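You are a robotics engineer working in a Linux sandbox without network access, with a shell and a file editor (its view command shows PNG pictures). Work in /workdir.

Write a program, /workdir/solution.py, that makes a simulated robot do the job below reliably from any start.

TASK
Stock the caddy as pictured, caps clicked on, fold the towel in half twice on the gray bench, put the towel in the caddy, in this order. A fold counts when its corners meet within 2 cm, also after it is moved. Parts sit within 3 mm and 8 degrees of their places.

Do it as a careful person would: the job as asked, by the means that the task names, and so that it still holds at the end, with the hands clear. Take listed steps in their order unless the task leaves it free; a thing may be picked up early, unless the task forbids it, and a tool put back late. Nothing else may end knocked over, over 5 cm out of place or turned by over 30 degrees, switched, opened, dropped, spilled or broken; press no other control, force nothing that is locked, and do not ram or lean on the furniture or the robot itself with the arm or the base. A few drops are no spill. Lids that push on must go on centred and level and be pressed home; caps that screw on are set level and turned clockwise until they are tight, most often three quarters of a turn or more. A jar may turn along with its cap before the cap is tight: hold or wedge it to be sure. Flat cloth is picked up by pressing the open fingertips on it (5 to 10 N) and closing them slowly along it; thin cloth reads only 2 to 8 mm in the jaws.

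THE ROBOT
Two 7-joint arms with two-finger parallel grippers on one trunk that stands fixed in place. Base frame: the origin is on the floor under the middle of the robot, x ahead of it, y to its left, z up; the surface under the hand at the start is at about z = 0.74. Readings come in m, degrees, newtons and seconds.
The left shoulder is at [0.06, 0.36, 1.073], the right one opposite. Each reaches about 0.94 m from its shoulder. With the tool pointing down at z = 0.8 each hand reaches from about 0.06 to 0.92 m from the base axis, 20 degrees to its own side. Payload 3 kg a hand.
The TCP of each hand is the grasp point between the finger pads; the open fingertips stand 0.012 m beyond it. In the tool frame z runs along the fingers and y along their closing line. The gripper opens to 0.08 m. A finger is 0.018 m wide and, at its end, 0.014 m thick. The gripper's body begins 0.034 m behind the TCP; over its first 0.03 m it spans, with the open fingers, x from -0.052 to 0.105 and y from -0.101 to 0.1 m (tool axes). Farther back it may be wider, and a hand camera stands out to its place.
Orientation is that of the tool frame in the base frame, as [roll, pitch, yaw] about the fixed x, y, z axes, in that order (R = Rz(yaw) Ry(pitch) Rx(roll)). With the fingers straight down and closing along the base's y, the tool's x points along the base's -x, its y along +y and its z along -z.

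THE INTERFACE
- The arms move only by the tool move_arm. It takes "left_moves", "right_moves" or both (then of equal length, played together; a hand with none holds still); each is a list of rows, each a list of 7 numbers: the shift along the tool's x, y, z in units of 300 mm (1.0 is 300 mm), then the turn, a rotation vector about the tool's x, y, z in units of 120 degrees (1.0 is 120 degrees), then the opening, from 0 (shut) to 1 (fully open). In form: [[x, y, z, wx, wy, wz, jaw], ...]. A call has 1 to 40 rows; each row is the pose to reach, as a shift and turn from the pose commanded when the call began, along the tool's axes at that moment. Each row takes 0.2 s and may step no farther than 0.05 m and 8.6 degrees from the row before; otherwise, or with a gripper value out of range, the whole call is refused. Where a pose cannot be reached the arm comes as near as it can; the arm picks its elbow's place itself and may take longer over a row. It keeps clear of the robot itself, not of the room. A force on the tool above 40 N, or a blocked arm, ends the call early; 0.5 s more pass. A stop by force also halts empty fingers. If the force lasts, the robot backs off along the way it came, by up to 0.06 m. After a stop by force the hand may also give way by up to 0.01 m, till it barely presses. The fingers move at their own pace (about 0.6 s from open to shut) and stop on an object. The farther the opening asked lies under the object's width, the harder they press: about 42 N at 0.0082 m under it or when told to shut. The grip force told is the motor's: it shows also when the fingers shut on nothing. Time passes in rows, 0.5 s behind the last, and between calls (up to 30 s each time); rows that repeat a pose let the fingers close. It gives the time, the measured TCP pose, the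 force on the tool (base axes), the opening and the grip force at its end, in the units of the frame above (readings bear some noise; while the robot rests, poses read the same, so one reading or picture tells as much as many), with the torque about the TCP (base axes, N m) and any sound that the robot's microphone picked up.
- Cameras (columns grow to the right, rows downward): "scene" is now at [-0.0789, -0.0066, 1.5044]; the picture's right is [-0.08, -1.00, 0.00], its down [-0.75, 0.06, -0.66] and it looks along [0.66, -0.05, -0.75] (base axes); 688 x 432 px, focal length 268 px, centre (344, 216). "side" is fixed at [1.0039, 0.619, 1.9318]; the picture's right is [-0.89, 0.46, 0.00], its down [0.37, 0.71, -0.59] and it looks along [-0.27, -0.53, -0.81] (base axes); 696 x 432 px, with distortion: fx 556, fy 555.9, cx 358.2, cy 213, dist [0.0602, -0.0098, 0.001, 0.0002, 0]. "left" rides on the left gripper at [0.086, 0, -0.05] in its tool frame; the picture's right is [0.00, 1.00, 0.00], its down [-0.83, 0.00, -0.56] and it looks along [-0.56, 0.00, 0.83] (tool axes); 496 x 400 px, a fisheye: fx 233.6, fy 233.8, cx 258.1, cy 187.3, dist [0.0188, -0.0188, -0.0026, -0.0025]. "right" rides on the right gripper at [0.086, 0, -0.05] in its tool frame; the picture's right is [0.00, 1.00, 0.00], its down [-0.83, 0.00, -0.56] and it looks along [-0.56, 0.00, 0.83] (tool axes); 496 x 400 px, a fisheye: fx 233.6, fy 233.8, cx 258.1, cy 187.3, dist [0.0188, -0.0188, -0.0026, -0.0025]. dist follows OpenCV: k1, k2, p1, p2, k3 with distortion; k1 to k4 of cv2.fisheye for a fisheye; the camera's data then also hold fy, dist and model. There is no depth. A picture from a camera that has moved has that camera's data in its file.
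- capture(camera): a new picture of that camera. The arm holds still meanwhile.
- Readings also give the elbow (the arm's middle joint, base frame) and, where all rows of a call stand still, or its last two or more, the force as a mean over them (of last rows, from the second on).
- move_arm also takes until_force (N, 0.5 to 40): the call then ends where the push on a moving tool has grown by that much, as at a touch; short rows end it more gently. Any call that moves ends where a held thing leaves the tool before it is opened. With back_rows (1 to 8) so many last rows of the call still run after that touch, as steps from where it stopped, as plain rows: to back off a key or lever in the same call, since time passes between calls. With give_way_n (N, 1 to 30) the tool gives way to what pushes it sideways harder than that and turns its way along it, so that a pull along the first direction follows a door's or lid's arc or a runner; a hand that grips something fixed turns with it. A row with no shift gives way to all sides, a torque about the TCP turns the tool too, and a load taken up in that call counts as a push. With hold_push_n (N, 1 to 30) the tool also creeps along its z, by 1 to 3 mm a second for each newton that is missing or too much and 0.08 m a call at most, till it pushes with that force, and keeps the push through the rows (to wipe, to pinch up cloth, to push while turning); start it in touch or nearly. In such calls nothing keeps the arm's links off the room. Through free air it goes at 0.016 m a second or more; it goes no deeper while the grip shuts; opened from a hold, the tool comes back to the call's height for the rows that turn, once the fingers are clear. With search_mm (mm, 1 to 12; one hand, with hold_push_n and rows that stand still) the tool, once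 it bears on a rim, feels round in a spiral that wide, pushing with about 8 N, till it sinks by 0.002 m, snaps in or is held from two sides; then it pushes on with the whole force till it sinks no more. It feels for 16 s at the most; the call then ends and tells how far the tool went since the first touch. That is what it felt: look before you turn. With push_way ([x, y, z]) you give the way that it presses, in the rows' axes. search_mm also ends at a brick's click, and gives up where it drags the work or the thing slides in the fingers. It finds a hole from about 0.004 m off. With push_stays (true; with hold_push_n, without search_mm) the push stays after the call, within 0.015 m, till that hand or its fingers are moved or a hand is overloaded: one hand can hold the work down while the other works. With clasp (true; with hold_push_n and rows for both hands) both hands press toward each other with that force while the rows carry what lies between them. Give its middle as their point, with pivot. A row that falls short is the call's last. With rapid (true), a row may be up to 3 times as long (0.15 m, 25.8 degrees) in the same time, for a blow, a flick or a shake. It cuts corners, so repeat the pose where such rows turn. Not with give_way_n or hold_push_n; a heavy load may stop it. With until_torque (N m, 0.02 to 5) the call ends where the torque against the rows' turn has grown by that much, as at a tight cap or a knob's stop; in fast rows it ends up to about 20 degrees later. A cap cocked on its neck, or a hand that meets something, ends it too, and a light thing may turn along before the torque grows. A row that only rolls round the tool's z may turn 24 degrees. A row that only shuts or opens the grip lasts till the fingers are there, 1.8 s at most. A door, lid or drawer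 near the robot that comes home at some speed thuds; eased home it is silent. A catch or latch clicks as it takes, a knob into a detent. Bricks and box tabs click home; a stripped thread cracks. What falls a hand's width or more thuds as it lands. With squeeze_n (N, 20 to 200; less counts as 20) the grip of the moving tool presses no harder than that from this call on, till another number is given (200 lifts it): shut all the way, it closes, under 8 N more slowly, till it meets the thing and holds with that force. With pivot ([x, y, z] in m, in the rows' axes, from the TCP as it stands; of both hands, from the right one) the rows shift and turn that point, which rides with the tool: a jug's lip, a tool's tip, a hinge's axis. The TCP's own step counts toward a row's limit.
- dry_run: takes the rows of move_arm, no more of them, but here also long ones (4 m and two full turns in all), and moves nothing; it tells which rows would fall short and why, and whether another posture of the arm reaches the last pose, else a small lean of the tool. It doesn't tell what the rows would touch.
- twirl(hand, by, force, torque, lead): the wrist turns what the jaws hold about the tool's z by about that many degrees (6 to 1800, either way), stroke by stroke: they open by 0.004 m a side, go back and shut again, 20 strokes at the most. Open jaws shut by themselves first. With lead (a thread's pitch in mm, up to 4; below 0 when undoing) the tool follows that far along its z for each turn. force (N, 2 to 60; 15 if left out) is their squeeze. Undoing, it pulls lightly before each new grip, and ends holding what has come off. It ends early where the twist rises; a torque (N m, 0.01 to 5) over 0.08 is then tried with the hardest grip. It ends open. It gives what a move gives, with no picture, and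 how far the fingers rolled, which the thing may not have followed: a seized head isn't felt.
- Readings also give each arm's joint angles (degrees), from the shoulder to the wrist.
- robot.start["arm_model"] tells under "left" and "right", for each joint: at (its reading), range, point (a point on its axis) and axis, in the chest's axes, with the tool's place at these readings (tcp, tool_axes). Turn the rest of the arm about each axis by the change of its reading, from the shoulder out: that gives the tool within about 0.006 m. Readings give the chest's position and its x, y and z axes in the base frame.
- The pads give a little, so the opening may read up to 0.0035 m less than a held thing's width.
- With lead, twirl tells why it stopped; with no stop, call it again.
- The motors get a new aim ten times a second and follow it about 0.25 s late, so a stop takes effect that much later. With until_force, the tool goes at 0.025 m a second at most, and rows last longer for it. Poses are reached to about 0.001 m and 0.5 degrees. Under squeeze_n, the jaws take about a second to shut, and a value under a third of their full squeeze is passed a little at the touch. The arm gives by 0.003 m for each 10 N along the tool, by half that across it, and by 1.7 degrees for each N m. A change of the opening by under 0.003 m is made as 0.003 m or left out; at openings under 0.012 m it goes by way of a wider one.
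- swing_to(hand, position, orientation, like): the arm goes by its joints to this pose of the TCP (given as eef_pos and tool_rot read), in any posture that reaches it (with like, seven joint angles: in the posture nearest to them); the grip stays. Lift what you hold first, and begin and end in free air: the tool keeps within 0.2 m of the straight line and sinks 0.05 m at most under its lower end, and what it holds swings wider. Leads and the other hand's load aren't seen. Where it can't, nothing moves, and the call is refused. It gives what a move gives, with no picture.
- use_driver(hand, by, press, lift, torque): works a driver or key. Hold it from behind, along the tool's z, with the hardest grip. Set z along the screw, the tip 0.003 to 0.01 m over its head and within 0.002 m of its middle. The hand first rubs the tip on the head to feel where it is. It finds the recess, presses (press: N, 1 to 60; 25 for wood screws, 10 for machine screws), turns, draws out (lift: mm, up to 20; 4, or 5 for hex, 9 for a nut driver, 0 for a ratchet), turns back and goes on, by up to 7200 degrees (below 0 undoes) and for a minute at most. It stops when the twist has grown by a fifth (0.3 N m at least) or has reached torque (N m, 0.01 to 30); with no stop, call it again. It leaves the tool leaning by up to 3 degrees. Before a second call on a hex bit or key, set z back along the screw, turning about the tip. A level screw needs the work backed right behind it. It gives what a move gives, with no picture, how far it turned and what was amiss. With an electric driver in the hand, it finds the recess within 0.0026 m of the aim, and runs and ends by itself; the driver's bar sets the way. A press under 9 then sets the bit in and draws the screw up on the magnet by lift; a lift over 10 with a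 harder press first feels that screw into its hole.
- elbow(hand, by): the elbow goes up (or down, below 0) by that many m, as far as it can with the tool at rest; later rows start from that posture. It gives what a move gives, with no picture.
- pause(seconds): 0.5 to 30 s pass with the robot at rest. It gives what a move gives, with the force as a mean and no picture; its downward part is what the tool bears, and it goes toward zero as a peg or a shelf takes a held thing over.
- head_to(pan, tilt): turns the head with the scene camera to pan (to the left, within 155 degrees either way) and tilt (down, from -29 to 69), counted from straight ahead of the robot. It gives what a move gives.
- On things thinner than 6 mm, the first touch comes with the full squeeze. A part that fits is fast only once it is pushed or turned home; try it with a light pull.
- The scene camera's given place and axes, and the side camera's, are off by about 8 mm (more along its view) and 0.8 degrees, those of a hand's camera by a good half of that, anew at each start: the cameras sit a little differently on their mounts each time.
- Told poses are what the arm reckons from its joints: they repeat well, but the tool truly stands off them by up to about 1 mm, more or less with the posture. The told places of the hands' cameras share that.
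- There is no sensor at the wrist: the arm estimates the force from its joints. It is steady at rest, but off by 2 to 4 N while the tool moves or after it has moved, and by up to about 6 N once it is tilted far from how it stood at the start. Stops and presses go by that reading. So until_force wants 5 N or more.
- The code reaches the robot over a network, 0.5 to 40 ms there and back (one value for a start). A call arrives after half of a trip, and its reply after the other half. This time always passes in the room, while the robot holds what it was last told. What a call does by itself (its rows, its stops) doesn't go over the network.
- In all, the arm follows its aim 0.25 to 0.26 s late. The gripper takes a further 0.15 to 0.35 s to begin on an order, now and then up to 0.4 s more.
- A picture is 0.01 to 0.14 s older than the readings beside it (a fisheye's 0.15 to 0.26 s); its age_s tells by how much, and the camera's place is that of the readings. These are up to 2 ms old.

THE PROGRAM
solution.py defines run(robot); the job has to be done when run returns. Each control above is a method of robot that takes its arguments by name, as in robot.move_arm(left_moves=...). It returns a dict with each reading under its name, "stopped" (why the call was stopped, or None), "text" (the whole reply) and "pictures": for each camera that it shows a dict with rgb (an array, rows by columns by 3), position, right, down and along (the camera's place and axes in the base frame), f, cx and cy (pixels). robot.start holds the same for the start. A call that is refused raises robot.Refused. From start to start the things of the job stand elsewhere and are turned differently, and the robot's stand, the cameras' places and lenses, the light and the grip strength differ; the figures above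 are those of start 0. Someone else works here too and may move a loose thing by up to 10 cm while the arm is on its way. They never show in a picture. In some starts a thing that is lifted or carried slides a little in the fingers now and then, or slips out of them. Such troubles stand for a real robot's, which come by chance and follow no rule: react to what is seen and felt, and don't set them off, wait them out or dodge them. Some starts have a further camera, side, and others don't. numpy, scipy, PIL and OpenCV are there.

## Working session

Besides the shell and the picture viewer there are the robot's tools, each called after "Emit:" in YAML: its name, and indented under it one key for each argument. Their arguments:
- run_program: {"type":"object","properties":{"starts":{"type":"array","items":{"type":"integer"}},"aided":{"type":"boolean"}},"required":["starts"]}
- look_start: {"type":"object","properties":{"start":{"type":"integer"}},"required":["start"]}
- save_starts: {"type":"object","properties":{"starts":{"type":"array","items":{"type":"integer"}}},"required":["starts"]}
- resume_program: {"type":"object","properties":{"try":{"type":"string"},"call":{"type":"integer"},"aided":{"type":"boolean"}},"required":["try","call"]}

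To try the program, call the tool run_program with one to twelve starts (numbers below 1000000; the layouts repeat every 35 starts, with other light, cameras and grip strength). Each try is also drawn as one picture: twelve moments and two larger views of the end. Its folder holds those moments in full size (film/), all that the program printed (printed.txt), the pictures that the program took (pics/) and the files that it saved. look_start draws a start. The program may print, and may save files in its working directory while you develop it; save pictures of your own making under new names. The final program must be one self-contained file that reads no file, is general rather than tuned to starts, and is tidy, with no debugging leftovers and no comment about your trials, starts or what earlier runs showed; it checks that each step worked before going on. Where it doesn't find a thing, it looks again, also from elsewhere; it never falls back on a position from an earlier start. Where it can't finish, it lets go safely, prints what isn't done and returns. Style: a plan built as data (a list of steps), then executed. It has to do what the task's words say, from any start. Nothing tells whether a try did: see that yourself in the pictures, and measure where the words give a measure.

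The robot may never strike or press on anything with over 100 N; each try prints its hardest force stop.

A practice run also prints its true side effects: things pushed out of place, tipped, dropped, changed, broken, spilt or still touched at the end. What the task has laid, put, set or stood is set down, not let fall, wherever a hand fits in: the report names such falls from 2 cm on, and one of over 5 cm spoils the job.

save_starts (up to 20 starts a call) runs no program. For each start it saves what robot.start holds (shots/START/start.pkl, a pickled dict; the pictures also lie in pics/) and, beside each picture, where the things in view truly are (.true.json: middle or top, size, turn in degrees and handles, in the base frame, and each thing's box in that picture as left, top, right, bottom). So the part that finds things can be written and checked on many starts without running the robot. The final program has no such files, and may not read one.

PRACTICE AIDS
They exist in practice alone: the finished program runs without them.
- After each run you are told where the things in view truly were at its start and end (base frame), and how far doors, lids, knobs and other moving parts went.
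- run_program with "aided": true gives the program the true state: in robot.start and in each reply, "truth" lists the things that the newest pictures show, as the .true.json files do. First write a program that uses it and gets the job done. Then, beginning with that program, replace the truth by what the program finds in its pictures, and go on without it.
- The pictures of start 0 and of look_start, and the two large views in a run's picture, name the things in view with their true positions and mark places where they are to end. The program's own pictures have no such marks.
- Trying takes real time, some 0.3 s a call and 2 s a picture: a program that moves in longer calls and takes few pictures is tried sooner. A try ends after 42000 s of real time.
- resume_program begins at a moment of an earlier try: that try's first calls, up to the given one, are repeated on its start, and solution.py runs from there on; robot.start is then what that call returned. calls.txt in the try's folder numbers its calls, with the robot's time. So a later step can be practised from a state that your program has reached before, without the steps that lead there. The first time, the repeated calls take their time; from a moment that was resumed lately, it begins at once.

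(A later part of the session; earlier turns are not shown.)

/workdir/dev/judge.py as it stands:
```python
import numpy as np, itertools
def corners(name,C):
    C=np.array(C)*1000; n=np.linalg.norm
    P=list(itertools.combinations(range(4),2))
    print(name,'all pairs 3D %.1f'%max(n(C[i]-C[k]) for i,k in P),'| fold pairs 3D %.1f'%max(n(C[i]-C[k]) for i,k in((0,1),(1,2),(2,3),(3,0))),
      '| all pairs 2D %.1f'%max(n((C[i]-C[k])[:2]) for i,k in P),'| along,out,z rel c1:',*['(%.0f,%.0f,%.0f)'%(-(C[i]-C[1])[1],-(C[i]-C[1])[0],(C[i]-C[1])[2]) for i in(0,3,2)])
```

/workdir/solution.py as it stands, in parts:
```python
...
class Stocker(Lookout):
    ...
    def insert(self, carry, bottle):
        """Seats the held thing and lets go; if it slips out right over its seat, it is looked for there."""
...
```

View /workdir/dev/a.png

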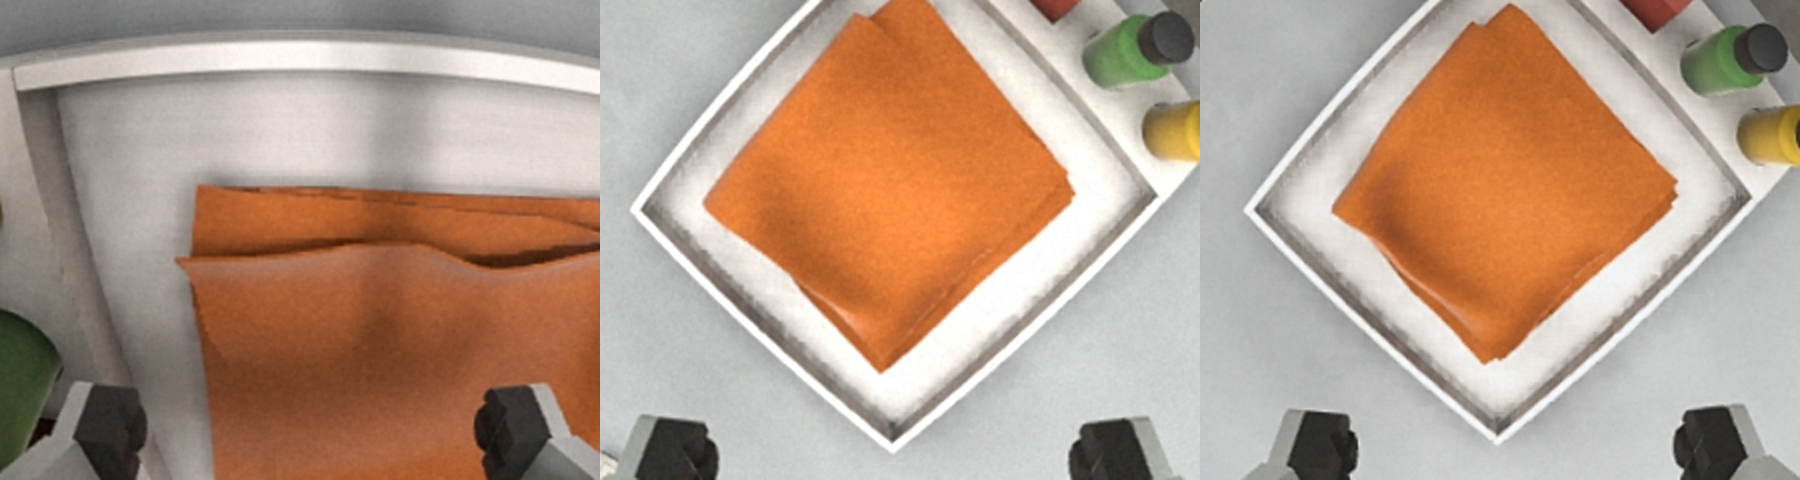

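Emit:
run_program:
  starts: [1301,1302,1304,1305,1306,1307,1308,1309,1310,1311,1331,1335]

```text
start 1301: the program ran to its end; ended at 921 s after 488 calls; force stops 0; side effects: none; picture: runs/111_start1301/film.png
truly, at the start (base frame, m): polish bottle middle [0.532, 0.162, 0.795], turned 10.0 degrees; cleaner bottle middle [0.602, 0.244, 0.758], turned -10.0 degrees; red buffing block middle [0.353, 0.044, 0.782], turned 90.0 degrees; blue buffing block middle [0.445, 0.093, 0.782], turned 37.0 degrees; black bottle cap middle [0.368, 0.192, 0.753], turned -4.0 degrees; black bottle cap middle [0.366, 0.103, 0.76], turned 134.0 degrees; towel middle [0.517, -0.221, 0.741], its own corners [[0.343, -0.041, 0.741], [0.342, -0.383, 0.741], [0.683, -0.393, 0.741], [0.684, -0.05, 0.741]], 100% lying open; gray bench top [0.697, -0.22, 0.74], turned 90.0 degrees; caddy top [0.531, -0.55, 0.746], turned -90.0 degrees; caddy middle [0.502, -0.55, 0.752], turned -90.0 degrees; care kit leaflet middle [0.86, -0.181, 0.873], turned -108.0 degrees; care goods board middle [0.471, 0.101, 0.746], turned -90.0 degrees; towel tub middle [0.766, 0.282, 0.77], turned -92.0 degrees
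truly, at the end (base frame, m): polish bottle middle [0.38, -0.462, 0.789], turned -91.0 degrees; cleaner bottle middle [0.38, -0.521, 0.789], turned -90.0 degrees; red buffing block middle [0.38, -0.58, 0.776], turned 90.0 degrees; blue buffing block middle [0.379, -0.638, 0.776], turned -91.0 degrees; black bottle cap middle [0.38, -0.462, 0.83], turned 34.0 degrees; black bottle cap middle [0.38, -0.521, 0.83], turned 43.0 degrees; towel middle [0.529, -0.557, 0.75], its own corners [[0.451, -0.48, 0.757], [0.451, -0.48, 0.747], [0.455, -0.47, 0.748], [0.45, -0.47, 0.751]], 28% lying open; gray bench top [0.697, -0.22, 0.74], turned 90.0 degrees; caddy top [0.531, -0.55, 0.746], turned -90.0 degrees; caddy middle [0.502, -0.55, 0.752], turned -90.0 degrees
stock the blue block: the blue block is not in the grip
Done.

start 1302: the program ran to its end; ended at 919 s after 507 calls; force stops 0; side effects: none; picture: runs/111_start1302/film.png
truly, at the start (base frame, m): polish bottle middle [0.765, 0.229, 0.758], turned -84.0 degrees; cleaner bottle middle [0.506, 0.042, 0.759], turned -174.0 degrees; red buffing block middle [0.547, 0.278, 0.782], turned -12.0 degrees; blue buffing block middle [0.693, 0.15, 0.782], turned 30.0 degrees; black bottle cap middle [0.529, 0.202, 0.76], turned 133.0 degrees; black bottle cap middle [0.478, 0.324, 0.748], turned 108.0 degrees; towel middle [0.617, -0.121, 0.741], its own corners [[0.443, 0.059, 0.741], [0.442, -0.283, 0.741], [0.783, -0.293, 0.741], [0.784, 0.05, 0.741]], 100% lying open; gray bench top [0.797, -0.12, 0.74], turned 90.0 degrees; caddy top [0.631, -0.45, 0.746], turned -90.0 degrees; caddy middle [0.602, -0.45, 0.752], turned -90.0 degrees; care goods board middle [0.583, 0.205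, 0.746], turned -84.0 degrees
truly, at the end (base frame, m): polish bottle middle [0.48, -0.363, 0.789], turned -89.0 degrees; cleaner bottle middle [0.48, -0.419, 0.789], turned -89.0 degrees; red buffing block middle [0.48, -0.48, 0.776], turned 90.0 degrees; blue buffing block middle [0.48, -0.538, 0.776], turned 90.0 degrees; black bottle cap middle [0.48, -0.363, 0.83], turned 70.0 degrees; black bottle cap middle [0.48, -0.419, 0.83], turned 156.0 degrees; towel middle [0.626, -0.454, 0.751], its own corners [[0.549, -0.378, 0.758], [0.543, -0.378, 0.747], [0.545, -0.37, 0.747], [0.551, -0.367, 0.751]], 27% lying open; gray bench top [0.797, -0.12, 0.74], turned 90.0 degrees; caddy top [0.631, -0.45, 0.746], turned -90.0 degrees; caddy middle [0.602, -0.45, 0.752], turned -90.0 degrees
stock the cleaner bottle: the cleaner bottle is not in the grip
cap the polish bottle: the first cap is not in the grip
Done.

start 1304: the program ran to its end; ended at 762 s after 399 calls; force stops 0; side effects: none; picture: runs/111_start1304/film.png
truly, at the start (base frame, m): polish bottle middle [0.606, -0.011, 0.759], turned -1.0 degrees; cleaner bottle middle [0.711, 0.123, 0.758], turned -91.0 degrees; red buffing block middle [0.507, 0.228, 0.782], turned -15.0 degrees; blue buffing block middle [0.506, 0.13, 0.782], turned 61.0 degrees; black bottle cap middle [0.408, 0.203, 0.76], turned -133.0 degrees; black bottle cap middle [0.463, 0.026, 0.748], turned 7.0 degrees; towel middle [0.567, -0.17, 0.741], its own corners [[0.393, 0.009, 0.741], [0.392, -0.333, 0.741], [0.733, -0.343, 0.741], [0.734, 0.001, 0.741]], 100% lying open; gray bench top [0.747, -0.17, 0.74], turned 90.0 degrees; caddy top [0.581, -0.5, 0.746], turned -90.0 degrees;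 caddy middle [0.552, -0.5, 0.752], turned -90.0 degrees; care goods board middle [0.527, 0.15, 0.746], turned -90.0 degrees; towel tub middle [0.723, 0.331, 0.77], turned -84.0 degrees
truly, at the end (base frame, m): polish bottle middle [0.429, -0.412, 0.789], turned -90.0 degrees; cleaner bottle middle [0.43, -0.47, 0.789], turned -90.0 degrees; red buffing block middle [0.43, -0.53, 0.776], turned -90.0 degrees; blue buffing block middle [0.43, -0.589, 0.776], turned 90.0 degrees; black bottle cap middle [0.429, -0.412, 0.83], turned -147.0 degrees; black bottle cap middle [0.43, -0.47, 0.83], turned -31.0 degrees; towel middle [0.576, -0.502, 0.75], its own corners [[0.5, -0.42, 0.756], [0.494, -0.418, 0.747], [0.498, -0.414, 0.748], [0.505, -0.419, 0.75]], 28% lying open; gray bench top [0.747, -0.17, 0.74], turned 90.0 degrees; caddy top [0.581, -0.5, 0.746], turned -90.0 degrees; caddy middle [0.552, -0.5, 0.752], turned -90.0 degrees
Done.

start 1305: the program ran to its end; ended at 736 s after 384 calls; force stops 0; side effects: none; picture: runs/111_start1305/film.png
truly, at the start (base frame, m): polish bottle middle [0.719, 0.169, 0.758], turned -97.0 degrees; cleaner bottle middle [0.631, 0.105, 0.795], turned -117.0 degrees; red buffing block middle [0.561, 0.199, 0.782], turned 172.0 degrees; blue buffing block middle [0.485, 0.212, 0.782], turned -113.0 degrees; black bottle cap middle [0.426, 0.064, 0.748], turned -146.0 degrees; black bottle cap middle [0.364, 0.193, 0.748], turned -44.0 degrees; towel middle [0.567, -0.171, 0.741], its own corners [[0.393, 0.009, 0.741], [0.392, -0.333, 0.741], [0.733, -0.343, 0.741], [0.734, 0.0, 0.741]], 100% lying open; gray bench top [0.747, -0.17, 0.74], turned 90.0 degrees; caddy top [0.581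, -0.5, 0.746], turned -90.0 degrees; care goods board middle [0.529, 0.15, 0.746], turned -94.0 degrees; caddy middle [0.552, -0.5, 0.752], turned -90.0 degrees
truly, at the end (base frame, m): polish bottle middle [0.43, -0.412, 0.789], turned -89.0 degrees; cleaner bottle middle [0.43, -0.471, 0.789], turned -90.0 degrees; red buffing block middle [0.43, -0.531, 0.776], turned 90.0 degrees; blue buffing block middle [0.429, -0.588, 0.776], turned -90.0 degrees; black bottle cap middle [0.43, -0.412, 0.83], turned 170.0 degrees; black bottle cap middle [0.43, -0.471, 0.83], turned -140.0 degrees; towel middle [0.579, -0.504, 0.751], its own corners [[0.496, -0.428, 0.754], [0.497, -0.429, 0.747], [0.498, -0.422, 0.749], [0.504, -0.419, 0.752]], 26% lying open; gray bench top [0.747, -0.17, 0.74], turned 90.0 degrees; caddy top [0.581, -0.5, 0.746], turned -90.0 degrees; caddy middle [0.552, -0.5, 0.752], turned -90.0 degrees
Done.

start 1306: the program ran to its end; ended at 710 s after 374 calls; force stops 0; side effects: none; picture: runs/111_start1306/film.png
truly, at the start (base frame, m): polish bottle middle [0.669, 0.039, 0.759], turned 180.0 degrees; cleaner bottle middle [0.639, 0.35, 0.758], turned 179.0 degrees; red buffing block middle [0.558, 0.27, 0.782], turned 86.0 degrees; blue buffing block middle [0.51, 0.202, 0.782], turned -157.0 degrees; black bottle cap middle [0.665, 0.165, 0.76], turned -170.0 degrees; black bottle cap middle [0.502, 0.125, 0.76], turned 39.0 degrees; towel middle [0.617, -0.12, 0.741], its own corners [[0.443, 0.059, 0.741], [0.442, -0.283, 0.741], [0.783, -0.293, 0.741], [0.784, 0.051, 0.741]], 100% lying open; gray bench top [0.797, -0.12, 0.74], turned 90.0 degrees; caddy top [0.631, -0.45, 0.746], turned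 -90.0 degrees; caddy middle [0.602, -0.45, 0.752], turned -90.0 degrees; care goods board middle [0.577, 0.2, 0.746], turned -90.0 degrees
truly, at the end (base frame, m): polish bottle middle [0.478, -0.362, 0.789], turned -89.0 degrees; cleaner bottle middle [0.48, -0.421, 0.789], turned -89.0 degrees; red buffing block middle [0.48, -0.481, 0.776], turned 90.0 degrees; blue buffing block middle [0.48, -0.539, 0.776], turned -90.0 degrees; black bottle cap middle [0.478, -0.362, 0.83], turned -145.0 degrees; black bottle cap middle [0.48, -0.421, 0.83], turned -4.0 degrees; towel middle [0.628, -0.447, 0.75], its own corners [[0.541, -0.367, 0.754], [0.553, -0.365, 0.747], [0.555, -0.362, 0.748], [0.546, -0.363, 0.751]], 28% lying open; gray bench top [0.797, -0.12, 0.74], turned 90.0 degrees; caddy top [0.631, -0.45, 0.746], turned -90.0 degrees; caddy middle [0.602, -0.45, 0.752], turned -90.0 degrees
Done.

start 1307: the program ran to its end; ended at 798 s after 440 calls; force stops 0; side effects: none; picture: runs/111_start1307/film.png
truly, at the start (base frame, m): polish bottle middle [0.664, 0.086, 0.758], turned 93.0 degrees; cleaner bottle middle [0.537, 0.08, 0.795], turned -91.0 degrees; red buffing block middle [0.551, 0.181, 0.752], turned -173.0 degrees; blue buffing block middle [0.534, -0.059, 0.752], turned -153.0 degrees; black bottle cap middle [0.449, 0.06, 0.76], turned 0.0 degrees; black bottle cap middle [0.573, -0.017, 0.76], turned 101.0 degrees; towel middle [0.517, -0.27, 0.741], its own corners [[0.343, -0.091, 0.741], [0.342, -0.433, 0.741], [0.683, -0.443, 0.741], [0.684, -0.099, 0.741]], 100% lying open; gray bench top [0.697, -0.27, 0.74], turned 90.0 degrees; caddy top [0.531, -0.6, 0.746], turned -90.0 degrees; care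 goods board middle [0.474, 0.059, 0.746], turned -89.0 degrees; towel tub middle [0.765, 0.184, 0.77], turned -94.0 degrees; caddy middle [0.502, -0.6, 0.752], turned -90.0 degrees; care kit leaflet middle [0.888, -0.244, 0.873], turned -73.0 degrees
truly, at the end (base frame, m): polish bottle middle [0.379, -0.512, 0.789], turned -91.0 degrees; cleaner bottle middle [0.38, -0.571, 0.789], turned -90.0 degrees; red buffing block middle [0.38, -0.63, 0.776], turned -90.0 degrees; blue buffing block middle [0.38, -0.688, 0.776], turned -90.0 degrees; black bottle cap middle [0.379, -0.512, 0.83], turned -42.0 degrees; black bottle cap middle [0.38, -0.571, 0.83], turned 117.0 degrees; towel middle [0.531, -0.603, 0.751], its own corners [[0.451, -0.522, 0.758], [0.454, -0.523, 0.747], [0.456, -0.518, 0.748], [0.456, -0.52, 0.751]], 26% lying open; gray bench top [0.697, -0.27, 0.74], turned 90.0 degrees; caddy top [0.531, -0.6, 0.746], turned -90.0 degrees; caddy middle [0.502, -0.6, 0.752], turned -90.0 degrees
Done.

start 1308: the program ran to its end; ended at 860 s after 434 calls; force stops 0; side effects: none; picture: runs/111_start1308/film.png
truly, at the start (base frame, m): polish bottle middle [0.513, 0.22, 0.795], turned -97.0 degrees; cleaner bottle middle [0.474, 0.136, 0.795], turned 110.0 degrees; red buffing block middle [0.479, 0.306, 0.752], turned 144.0 degrees; blue buffing block middle [0.397, 0.137, 0.782], turned 156.0 degrees; black bottle cap middle [0.435, 0.202, 0.76], turned 160.0 degrees; black bottle cap middle [0.328, 0.145, 0.76], turned 169.0 degrees; towel middle [0.467, -0.121, 0.741], its own corners [[0.293, 0.059, 0.741], [0.292, -0.283, 0.741], [0.633, -0.293, 0.741], [0.634, 0.05, 0.741]], 100% lying open; gray bench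 top [0.647, -0.12, 0.74], turned 90.0 degrees; caddy top [0.481, -0.45, 0.746], turned -90.0 degrees; care goods board middle [0.428, 0.19, 0.746], turned -97.0 degrees; caddy middle [0.452, -0.45, 0.752], turned -90.0 degrees; care kit leaflet middle [0.791, -0.201, 0.873], turned -93.0 degrees; towel tub middle [0.619, 0.384, 0.77], turned -98.0 degrees
truly, at the end (base frame, m): polish bottle middle [0.329, -0.361, 0.789], turned -90.0 degrees; cleaner bottle middle [0.329, -0.42, 0.789], turned -90.0 degrees; red buffing block middle [0.33, -0.479, 0.776], turned -90.0 degrees; blue buffing block middle [0.33, -0.537, 0.776], turned 90.0 degrees; black bottle cap middle [0.329, -0.42, 0.83], turned 45.0 degrees; black bottle cap middle [0.329, -0.361, 0.83], turned 147.0 degrees; towel middle [0.48, -0.456, 0.751], its own corners [[0.398, -0.382, 0.757], [0.401, -0.377, 0.747], [0.402, -0.369, 0.748], [0.404, -0.37, 0.751]], 28% lying open; gray bench top [0.647, -0.12, 0.74], turned 90.0 degrees; caddy top [0.481, -0.45, 0.746], turned -90.0 degrees; caddy middle [0.452, -0.45, 0.752], turned -90.0 degrees; towel tub middle [0.619, 0.384, 0.77], turned -98.0 degrees; care kit leaflet middle [0.791, -0.201, 0.873], turned -93.0 degrees; care goods board middle [0.428, 0.19, 0.746], turned -97.0 degrees
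cap the cleaner bottle: the second cap is not in sight
Done.

start 1309: the program ran to its end; ended at 912 s after 473 calls; force stops 0; side effects: none; picture: runs/111_start1309/film.png
truly, at the start (base frame, m): polish bottle middle [0.532, 0.217, 0.795], turned 83.0 degrees; cleaner bottle middle [0.62, 0.242, 0.795], turned -33.0 degrees; red buffing block middle [0.512, 0.166, 0.782], turned -172.0 degrees; blue buffing block middle [0.541, 0.098, 0.782], turned -124.0 degrees; black bottle cap middle [0.384, 0.226, 0.753], turned -98.0 degrees; black bottle cap middle [0.402, 0.147, 0.76], turned 61.0 degrees; towel middle [0.567, -0.17, 0.741], its own corners [[0.393, 0.009, 0.741], [0.392, -0.333, 0.741], [0.733, -0.343, 0.741], [0.734, 0.001, 0.741]], 100% lying open; gray bench top [0.747, -0.17, 0.74], turned 90.0 degrees; caddy top [0.581, -0.5, 0.746], turned -90.0 degrees; caddy middle [0.552, -0.5, 0.752], turned -90.0 degrees; care goods board middle [0.52, 0.175, 0.746], turned -96.0 degrees
truly, at the end (base frame, m): polish bottle middle [0.429, -0.412, 0.789], turned -89.0 degrees; cleaner bottle middle [0.429, -0.47, 0.789], turned -88.0 degrees; red buffing block middle [0.429, -0.53, 0.776], turned -90.0 degrees; blue buffing block middle [0.43, -0.587, 0.776], turned -90.0 degrees; black bottle cap middle [0.429, -0.412, 0.83], turned 47.0 degrees; black bottle cap middle [0.429, -0.47, 0.83], turned 15.0 degrees; towel middle [0.581, -0.503, 0.751], its own corners [[0.496, -0.429, 0.757], [0.504, -0.427, 0.747], [0.504, -0.417, 0.749], [0.503, -0.417, 0.751]], 27% lying open; gray bench top [0.747, -0.17, 0.74], turned 90.0 degrees; caddy top [0.581, -0.5, 0.746], turned -90.0 degrees; caddy middle [0.552, -0.5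, 0.752], turned -90.0 degrees; care kit leaflet middle [0.889, -0.224, 0.873], turned -96.0 degrees
stock the cleaner bottle: the cleaner bottle is not in the grip
Done.

start 1310: the program ran to its end; ended at 815 s after 430 calls; force stops 0; side effects: none; picture: runs/111_start1310/film.png
truly, at the start (base frame, m): polish bottle middle [0.623, 0.139, 0.795], turned -124.0 degrees; cleaner bottle middle [0.494, 0.158, 0.795], turned 26.0 degrees; red buffing block middle [0.66, 0.251, 0.782], turned -178.0 degrees; blue buffing block middle [0.735, 0.159, 0.752], turned 38.0 degrees; black bottle cap middle [0.517, 0.272, 0.76], turned 113.0 degrees; black bottle cap middle [0.471, 0.221, 0.76], turned 92.0 degrees; towel middle [0.617, -0.12, 0.741], its own corners [[0.443, 0.059, 0.741], [0.442, -0.283, 0.741], [0.783, -0.293, 0.741], [0.784, 0.051, 0.741]], 100% lying open; gray bench top [0.797, -0.12, 0.74], turned 90.0 degrees; caddy top [0.631, -0.45, 0.746], turned -90.0 degrees; care goods board middle [0.577, 0.219, 0.746], turned -94.0 degrees; caddy middle [0.602, -0.45, 0.752], turned -90.0 degrees; towel tub middle [0.851, 0.394, 0.77], turned -95.0 degrees
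truly, at the end (base frame, m): polish bottle middle [0.479, -0.361, 0.789], turned -88.0 degrees; cleaner bottle middle [0.48, -0.42, 0.789], turned -91.0 degrees; red buffing block middle [0.48, -0.481, 0.776], turned -90.0 degrees; blue buffing block middle [0.478, -0.538, 0.776], turned 90.0 degrees; black bottle cap middle [0.48, -0.42, 0.83], turned 57.0 degrees; black bottle cap middle [0.479, -0.361, 0.83], turned -58.0 degrees; towel middle [0.63, -0.449, 0.751], its own corners [[0.562, -0.368, 0.759], [0.549, -0.37, 0.747], [0.546, -0.366, 0.749], [0.554, -0.364, 0.754]], 27% lying open; gray bench top [0.797, -0.12, 0.74], turned 90.0 degrees; caddy top [0.631, -0.45, 0.746], turned -90.0 degrees; caddy middle [0.602, -0.45, 0.752], turned -90.0 degrees
stock the blue block: something is in the way to the blue block
Done.

start 1311: the program ran to its end; ended at 988 s after 526 calls; force stops 0; side effects: none; picture: runs/111_start1311/film.png
truly, at the start (base frame, m): polish bottle middle [0.585, 0.128, 0.795], turned -67.0 degrees; cleaner bottle middle [0.532, 0.054, 0.795], turned -122.0 degrees; red buffing block middle [0.656, 0.044, 0.752], turned 85.0 degrees; blue buffing block middle [0.528, 0.12, 0.782], turned 103.0 degrees; black bottle cap middle [0.348, 0.007, 0.748], turned -6.0 degrees; black bottle cap middle [0.369, 0.195, 0.753], turned 5.0 degrees; towel middle [0.517, -0.221, 0.741], its own corners [[0.343, -0.041, 0.741], [0.342, -0.383, 0.741], [0.683, -0.393, 0.741], [0.684, -0.05, 0.741]], 100% lying open; gray bench top [0.697, -0.22, 0.74], turned 90.0 degrees; caddy top [0.531, -0.55, 0.746], turned -90.0 degrees; care goods board middle [0.478, 0.096, 0.746], turned -88.0 degrees; caddy middle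 [0.502, -0.55, 0.752], turned -90.0 degrees; towel tub middle [0.585, 0.296, 0.77], turned -91.0 degrees; care kit leaflet middle [0.849, -0.322, 0.873], turned -100.0 degrees
truly, at the end (base frame, m): polish bottle middle [0.379, -0.462, 0.789], turned -89.0 degrees; cleaner bottle middle [0.379, -0.52, 0.789], turned -89.0 degrees; red buffing block middle [0.379, -0.581, 0.776], turned -90.0 degrees; blue buffing block middle [0.379, -0.638, 0.776], turned -90.0 degrees; black bottle cap middle [0.379, -0.52, 0.83], turned -20.0 degrees; black bottle cap middle [0.379, -0.462, 0.83], turned -30.0 degrees; towel middle [0.527, -0.554, 0.751], its own corners [[0.449, -0.473, 0.756], [0.448, -0.47, 0.747], [0.45, -0.465, 0.748], [0.456, -0.47, 0.752]], 27% lying open; gray bench top [0.697, -0.22, 0.74], turned 90.0 degrees; caddy top [0.531, -0.55, 0.746], turned -90.0 degrees; caddy middle [0.502, -0.55, 0.752], turned -90.0 degrees; towel tub middle [0.585, 0.296, 0.77], turned -91.0 degrees; care kit leaflet middle [0.849, -0.322, 0.873], turned -100.0 degrees
stock the red block: the red block is not in the grip
stock the blue block: the blue block is not in the grip
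fold it in half again: the hands fall short
Done.

start 1331: the program ran to its end; ended at 835 s after 431 calls; force stops 0; side effects: none; picture: runs/111_start1331/film.png
truly, at the start (base frame, m): polish bottle middle [0.592, 0.138, 0.795], turned 46.0 degrees; cleaner bottle middle [0.669, 0.043, 0.758], turned 89.0 degrees; red buffing block middle [0.495, -0.033, 0.753], turned -175.0 degrees; blue buffing block middle [0.418, -0.041, 0.754], turned -171.0 degrees; black bottle cap middle [0.343, 0.1, 0.748], turned 22.0 degrees; black bottle cap middle [0.503, 0.06, 0.76], turned 71.0 degrees; towel middle [0.517, -0.221, 0.741], its own corners [[0.344, -0.043, 0.741], [0.342, -0.383, 0.741], [0.683, -0.393, 0.741], [0.684, -0.049, 0.741]], 100% lying open; gray bench top [0.697, -0.22, 0.74], turned 90.0 degrees; caddy top [0.531, -0.55, 0.746], turned -90.0 degrees; care goods board middle [0.477, 0.1, 0.746], turned -90.0 degrees; caddy middle [0.502, -0.55, 0.752], turned -90.0 degrees; towel tub middle [0.65, 0.283, 0.77], turned -81.0 degrees
truly, at the end (base frame, m): polish bottle middle [0.38, -0.461, 0.789], turned -92.0 degrees; cleaner bottle middle [0.38, -0.52, 0.789], turned -91.0 degrees; red buffing block middle [0.379, -0.581, 0.776], turned 90.0 degrees; blue buffing block middle [0.379, -0.639, 0.776], turned -90.0 degrees; black bottle cap middle [0.38, -0.52, 0.83], turned -119.0 degrees; black bottle cap middle [0.38, -0.461, 0.83], turned -24.0 degrees; towel middle [0.533, -0.558, 0.75], its own corners [[0.455, -0.479, 0.759], [0.456, -0.48, 0.747], [0.458, -0.474, 0.748], [0.452, -0.469, 0.753]], 27% lying open; gray bench top [0.697, -0.22, 0.74], turned 90.0 degrees; caddy top [0.531, -0.55, 0.746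], turned -90.0 degrees; caddy middle [0.502, -0.55, 0.752], turned -90.0 degrees; care kit leaflet middle [0.884, -0.354, 0.873], turned -69.0 degrees
Done.

start 1335: the program ran to its end; ended at 859 s after 460 calls; force stops 0; side effects: none; picture: runs/111_start1335/film.png
truly, at the start (base frame, m): polish bottle middle [0.563, 0.303, 0.758], turned 2.0 degrees; cleaner bottle middle [0.701, 0.112, 0.758], turned -89.0 degrees; red buffing block middle [0.475, 0.017, 0.753], turned 2.0 degrees; blue buffing block middle [0.669, 0.219, 0.752], turned 91.0 degrees; black bottle cap middle [0.412, 0.158, 0.76], turned 133.0 degrees; black bottle cap middle [0.541, 0.105, 0.76], turned 161.0 degrees; towel middle [0.567, -0.171, 0.741], its own corners [[0.393, 0.009, 0.741], [0.392, -0.333, 0.741], [0.733, -0.343, 0.741], [0.734, 0.0, 0.741]], 100% lying open; gray bench top [0.747, -0.17, 0.74], turned 90.0 degrees; caddy top [0.581, -0.5, 0.746], turned -90.0 degrees; caddy middle [0.552, -0.5, 0.752], turned -90.0 degrees; care goods board middle [0.515, 0.148, 0.746], turned -88.0 degrees; towel tub middle [0.839, 0.292, 0.77], turned -114.0 degrees; care kit leaflet middle [0.941, -0.132, 0.873], turned -82.0 degrees
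truly, at the end (base frame, m): polish bottle middle [0.43, -0.413, 0.789], turned -89.0 degrees; cleaner bottle middle [0.429, -0.471, 0.789], turned -90.0 degrees; red buffing block middle [0.429, -0.531, 0.776], turned -90.0 degrees; blue buffing block middle [0.429, -0.587, 0.776], turned -90.0 degrees; black bottle cap middle [0.43, -0.413, 0.83], turned -2.0 degrees; black bottle cap middle [0.429, -0.471, 0.83], turned 121.0 degrees; towel middle [0.578, -0.5, 0.751], its own corners [[0.497, -0.421, 0.756], [0.498, -0.423, 0.747], [0.499, -0.414, 0.748], [0.503, -0.416, 0.752]], 27% lying open; gray bench top [0.747, -0.17, 0.74], turned 90.0 degrees; caddy top [0.581, -0.5, 0.746], turned -90.0 degrees; caddy middle [0.552, -0.5, 0.752], turned -90.0 degrees
cap the polish bottle: the first cap is not in the grip
Done.
```

```bash
cd /workdir && cat > /tmp/j111.py <<'E'
import sys; sys.path.insert(0,'dev')
from judge import corners
D={1301:[[0.451, -0.48, 0.757], [0.451, -0.48, 0.747], [0.455, -0.47, 0.748], [0.45, -0.47, 0.751]],
1302:[[0.549, -0.378, 0.758], [0.543, -0.378, 0.747], [0.545, -0.37, 0.747], [0.551, -0.367, 0.751]],
1304:[[0.5, -0.42, 0.756], [0.494, -0.418, 0.747], [0.498, -0.414, 0.748], [0.505, -0.419, 0.75]],
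1305:[[0.496, -0.428, 0.754], [0.497, -0.429, 0.747], [0.498, -0.422, 0.749], [0.504, -0.419, 0.752]],
1306:[[0.541, -0.367, 0.754], [0.553, -0.365, 0.747], [0.555, -0.362, 0.748], [0.546, -0.363, 0.751]],
1307:[[0.451, -0.522, 0.758], [0.454, -0.523, 0.747], [0.456, -0.518, 0.748], [0.456, -0.52, 0.751]],
1308:[[0.398, -0.382, 0.757], [0.401, -0.377, 0.747], [0.402, -0.369, 0.748], [0.404, -0.37, 0.751]],
1309:[[0.496, -0.429, 0.757], [0.504, -0.427, 0.747], [0.504, -0.417, 0.749], [0.503, -0.417, 0.751]],
1310:[[0.562, -0.368, 0.759], [0.549, -0.37, 0.747], [0.546, -0.366, 0.749], [0.554, -0.364, 0.754]],
1311:[[0.449, -0.473, 0.756], [0.448, -0.47, 0.747], [0.45, -0.465, 0.748], [0.456, -0.47, 0.752]],
1331:[[0.455, -0.479, 0.759], [0.456, -0.48, 0.747], [0.458, -0.474, 0.748], [0.452, -0.469, 0.753]],
1335:[[0.497, -0.421, 0.756], [0.498, -0.423, 0.747], [0.499, -0.414, 0.748], [0.503, -0.416, 0.752]]}
for k,v in D.items(): corners(k,v)
E
python /tmp/j111.py | cut -c1-64
cmp solution.py dev/final_108.py && cmp solution.py runs/111_start1335/solution.py && echo "same file as tried"
R="runs/108_* runs/109_* runs/110_* runs/111_*"
echo "tries: $(ls -d $R | wc -l)"
for p in "not in the grip" "not in sight" "not in the grip\|not in sight" "in the way" "does not go in" "fold it" "fell short\|cannot get there" "Not done"; do echo "$p: $(for d in $R; do grep -l "$p" $d/printed.txt; done | wc -l)"; done
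```

```text
1301 all pairs 3D 14.0 | fold pairs 3D 11.7 | all pairs 2D 10.8 
1302 all pairs 3D 14.2 | fold pairs 3D 13.2 | all pairs 2D 13.6 
1304 all pairs 3D 11.4 | fold pairs 3D 11.0 | all pairs 2D 11.0 
1305 all pairs 3D 13.2 | fold pairs 3D 12.2 | all pairs 2D 12.2 
1306 all pairs 3D 16.0 | fold pairs 3D 14.0 | all pairs 2D 14.9 
1307 all pairs 3D 11.9 | fold pairs 3D 11.4 | all pairs 2D 6.4 |
1308 all pairs 3D 16.3 | fold pairs 3D 14.7 | all pairs 2D 13.6 
1309 all pairs 3D 16.5 | fold pairs 3D 15.1 | all pairs 2D 14.4 
1310 all pairs 3D 19.0 | fold pairs 3D 17.8 | all pairs 2D 16.1 
1311 all pairs 3D 11.4 | fold pairs 3D 9.5 | all pairs 2D 8.1 | 
1331 all pairs 3D 13.2 | fold pairs 3D 12.1 | all pairs 2D 11.7 
1335 all pairs 3D 10.8 | fold pairs 3D 9.3 | all pairs 2D 9.1 | 
same file as tried
tries: 47
not in the grip: 19
not in sight: 2
not in the grip\|not in sight: 20
in the way: 2
does not go in: 1
fold it: 5
fell short\|cannot get there: 2
Not done: 0
```

View /workdir/runs/111_start1311/film.png

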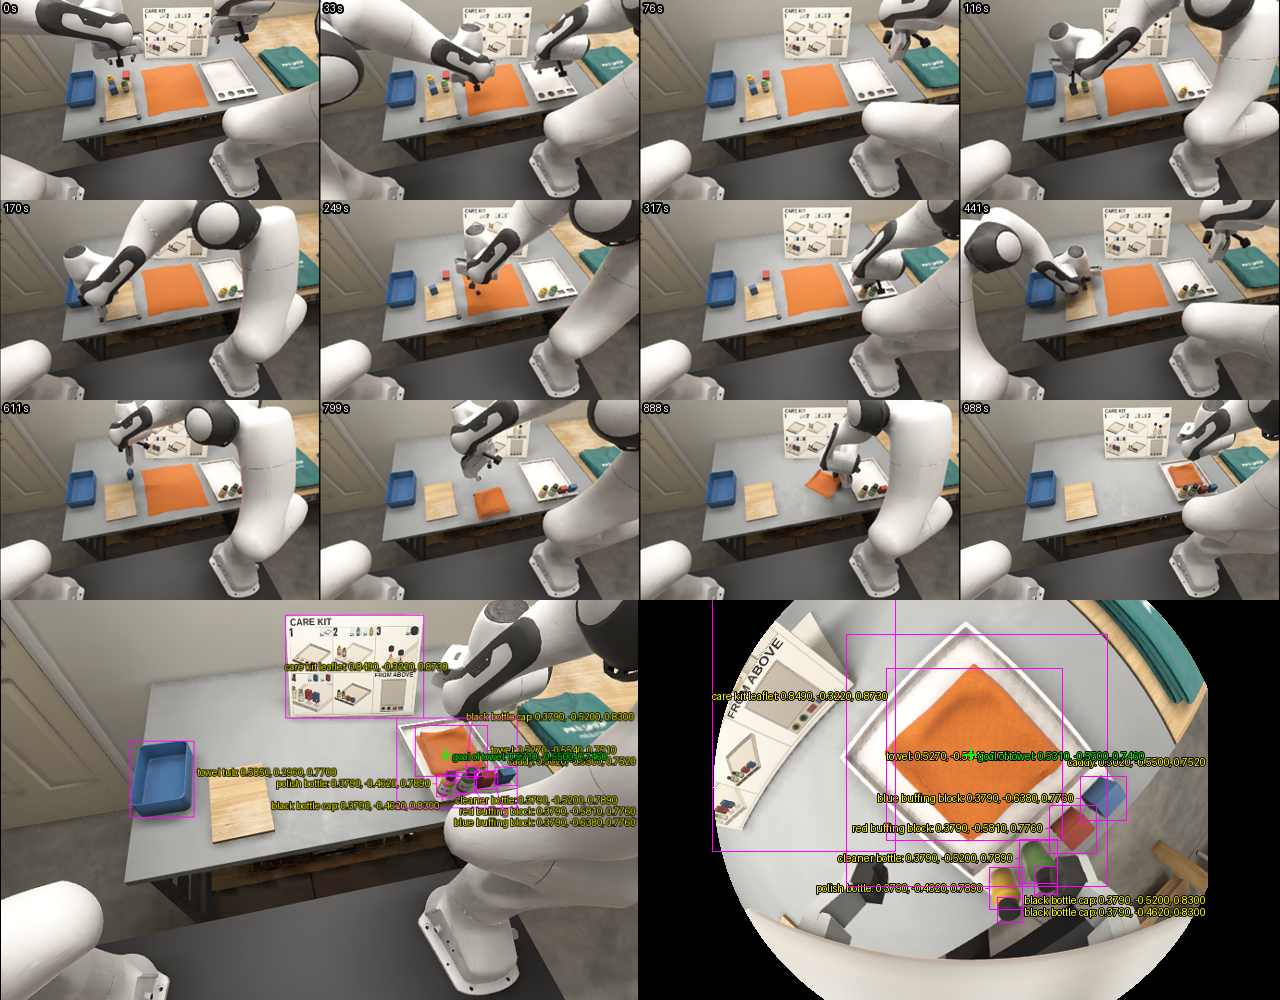

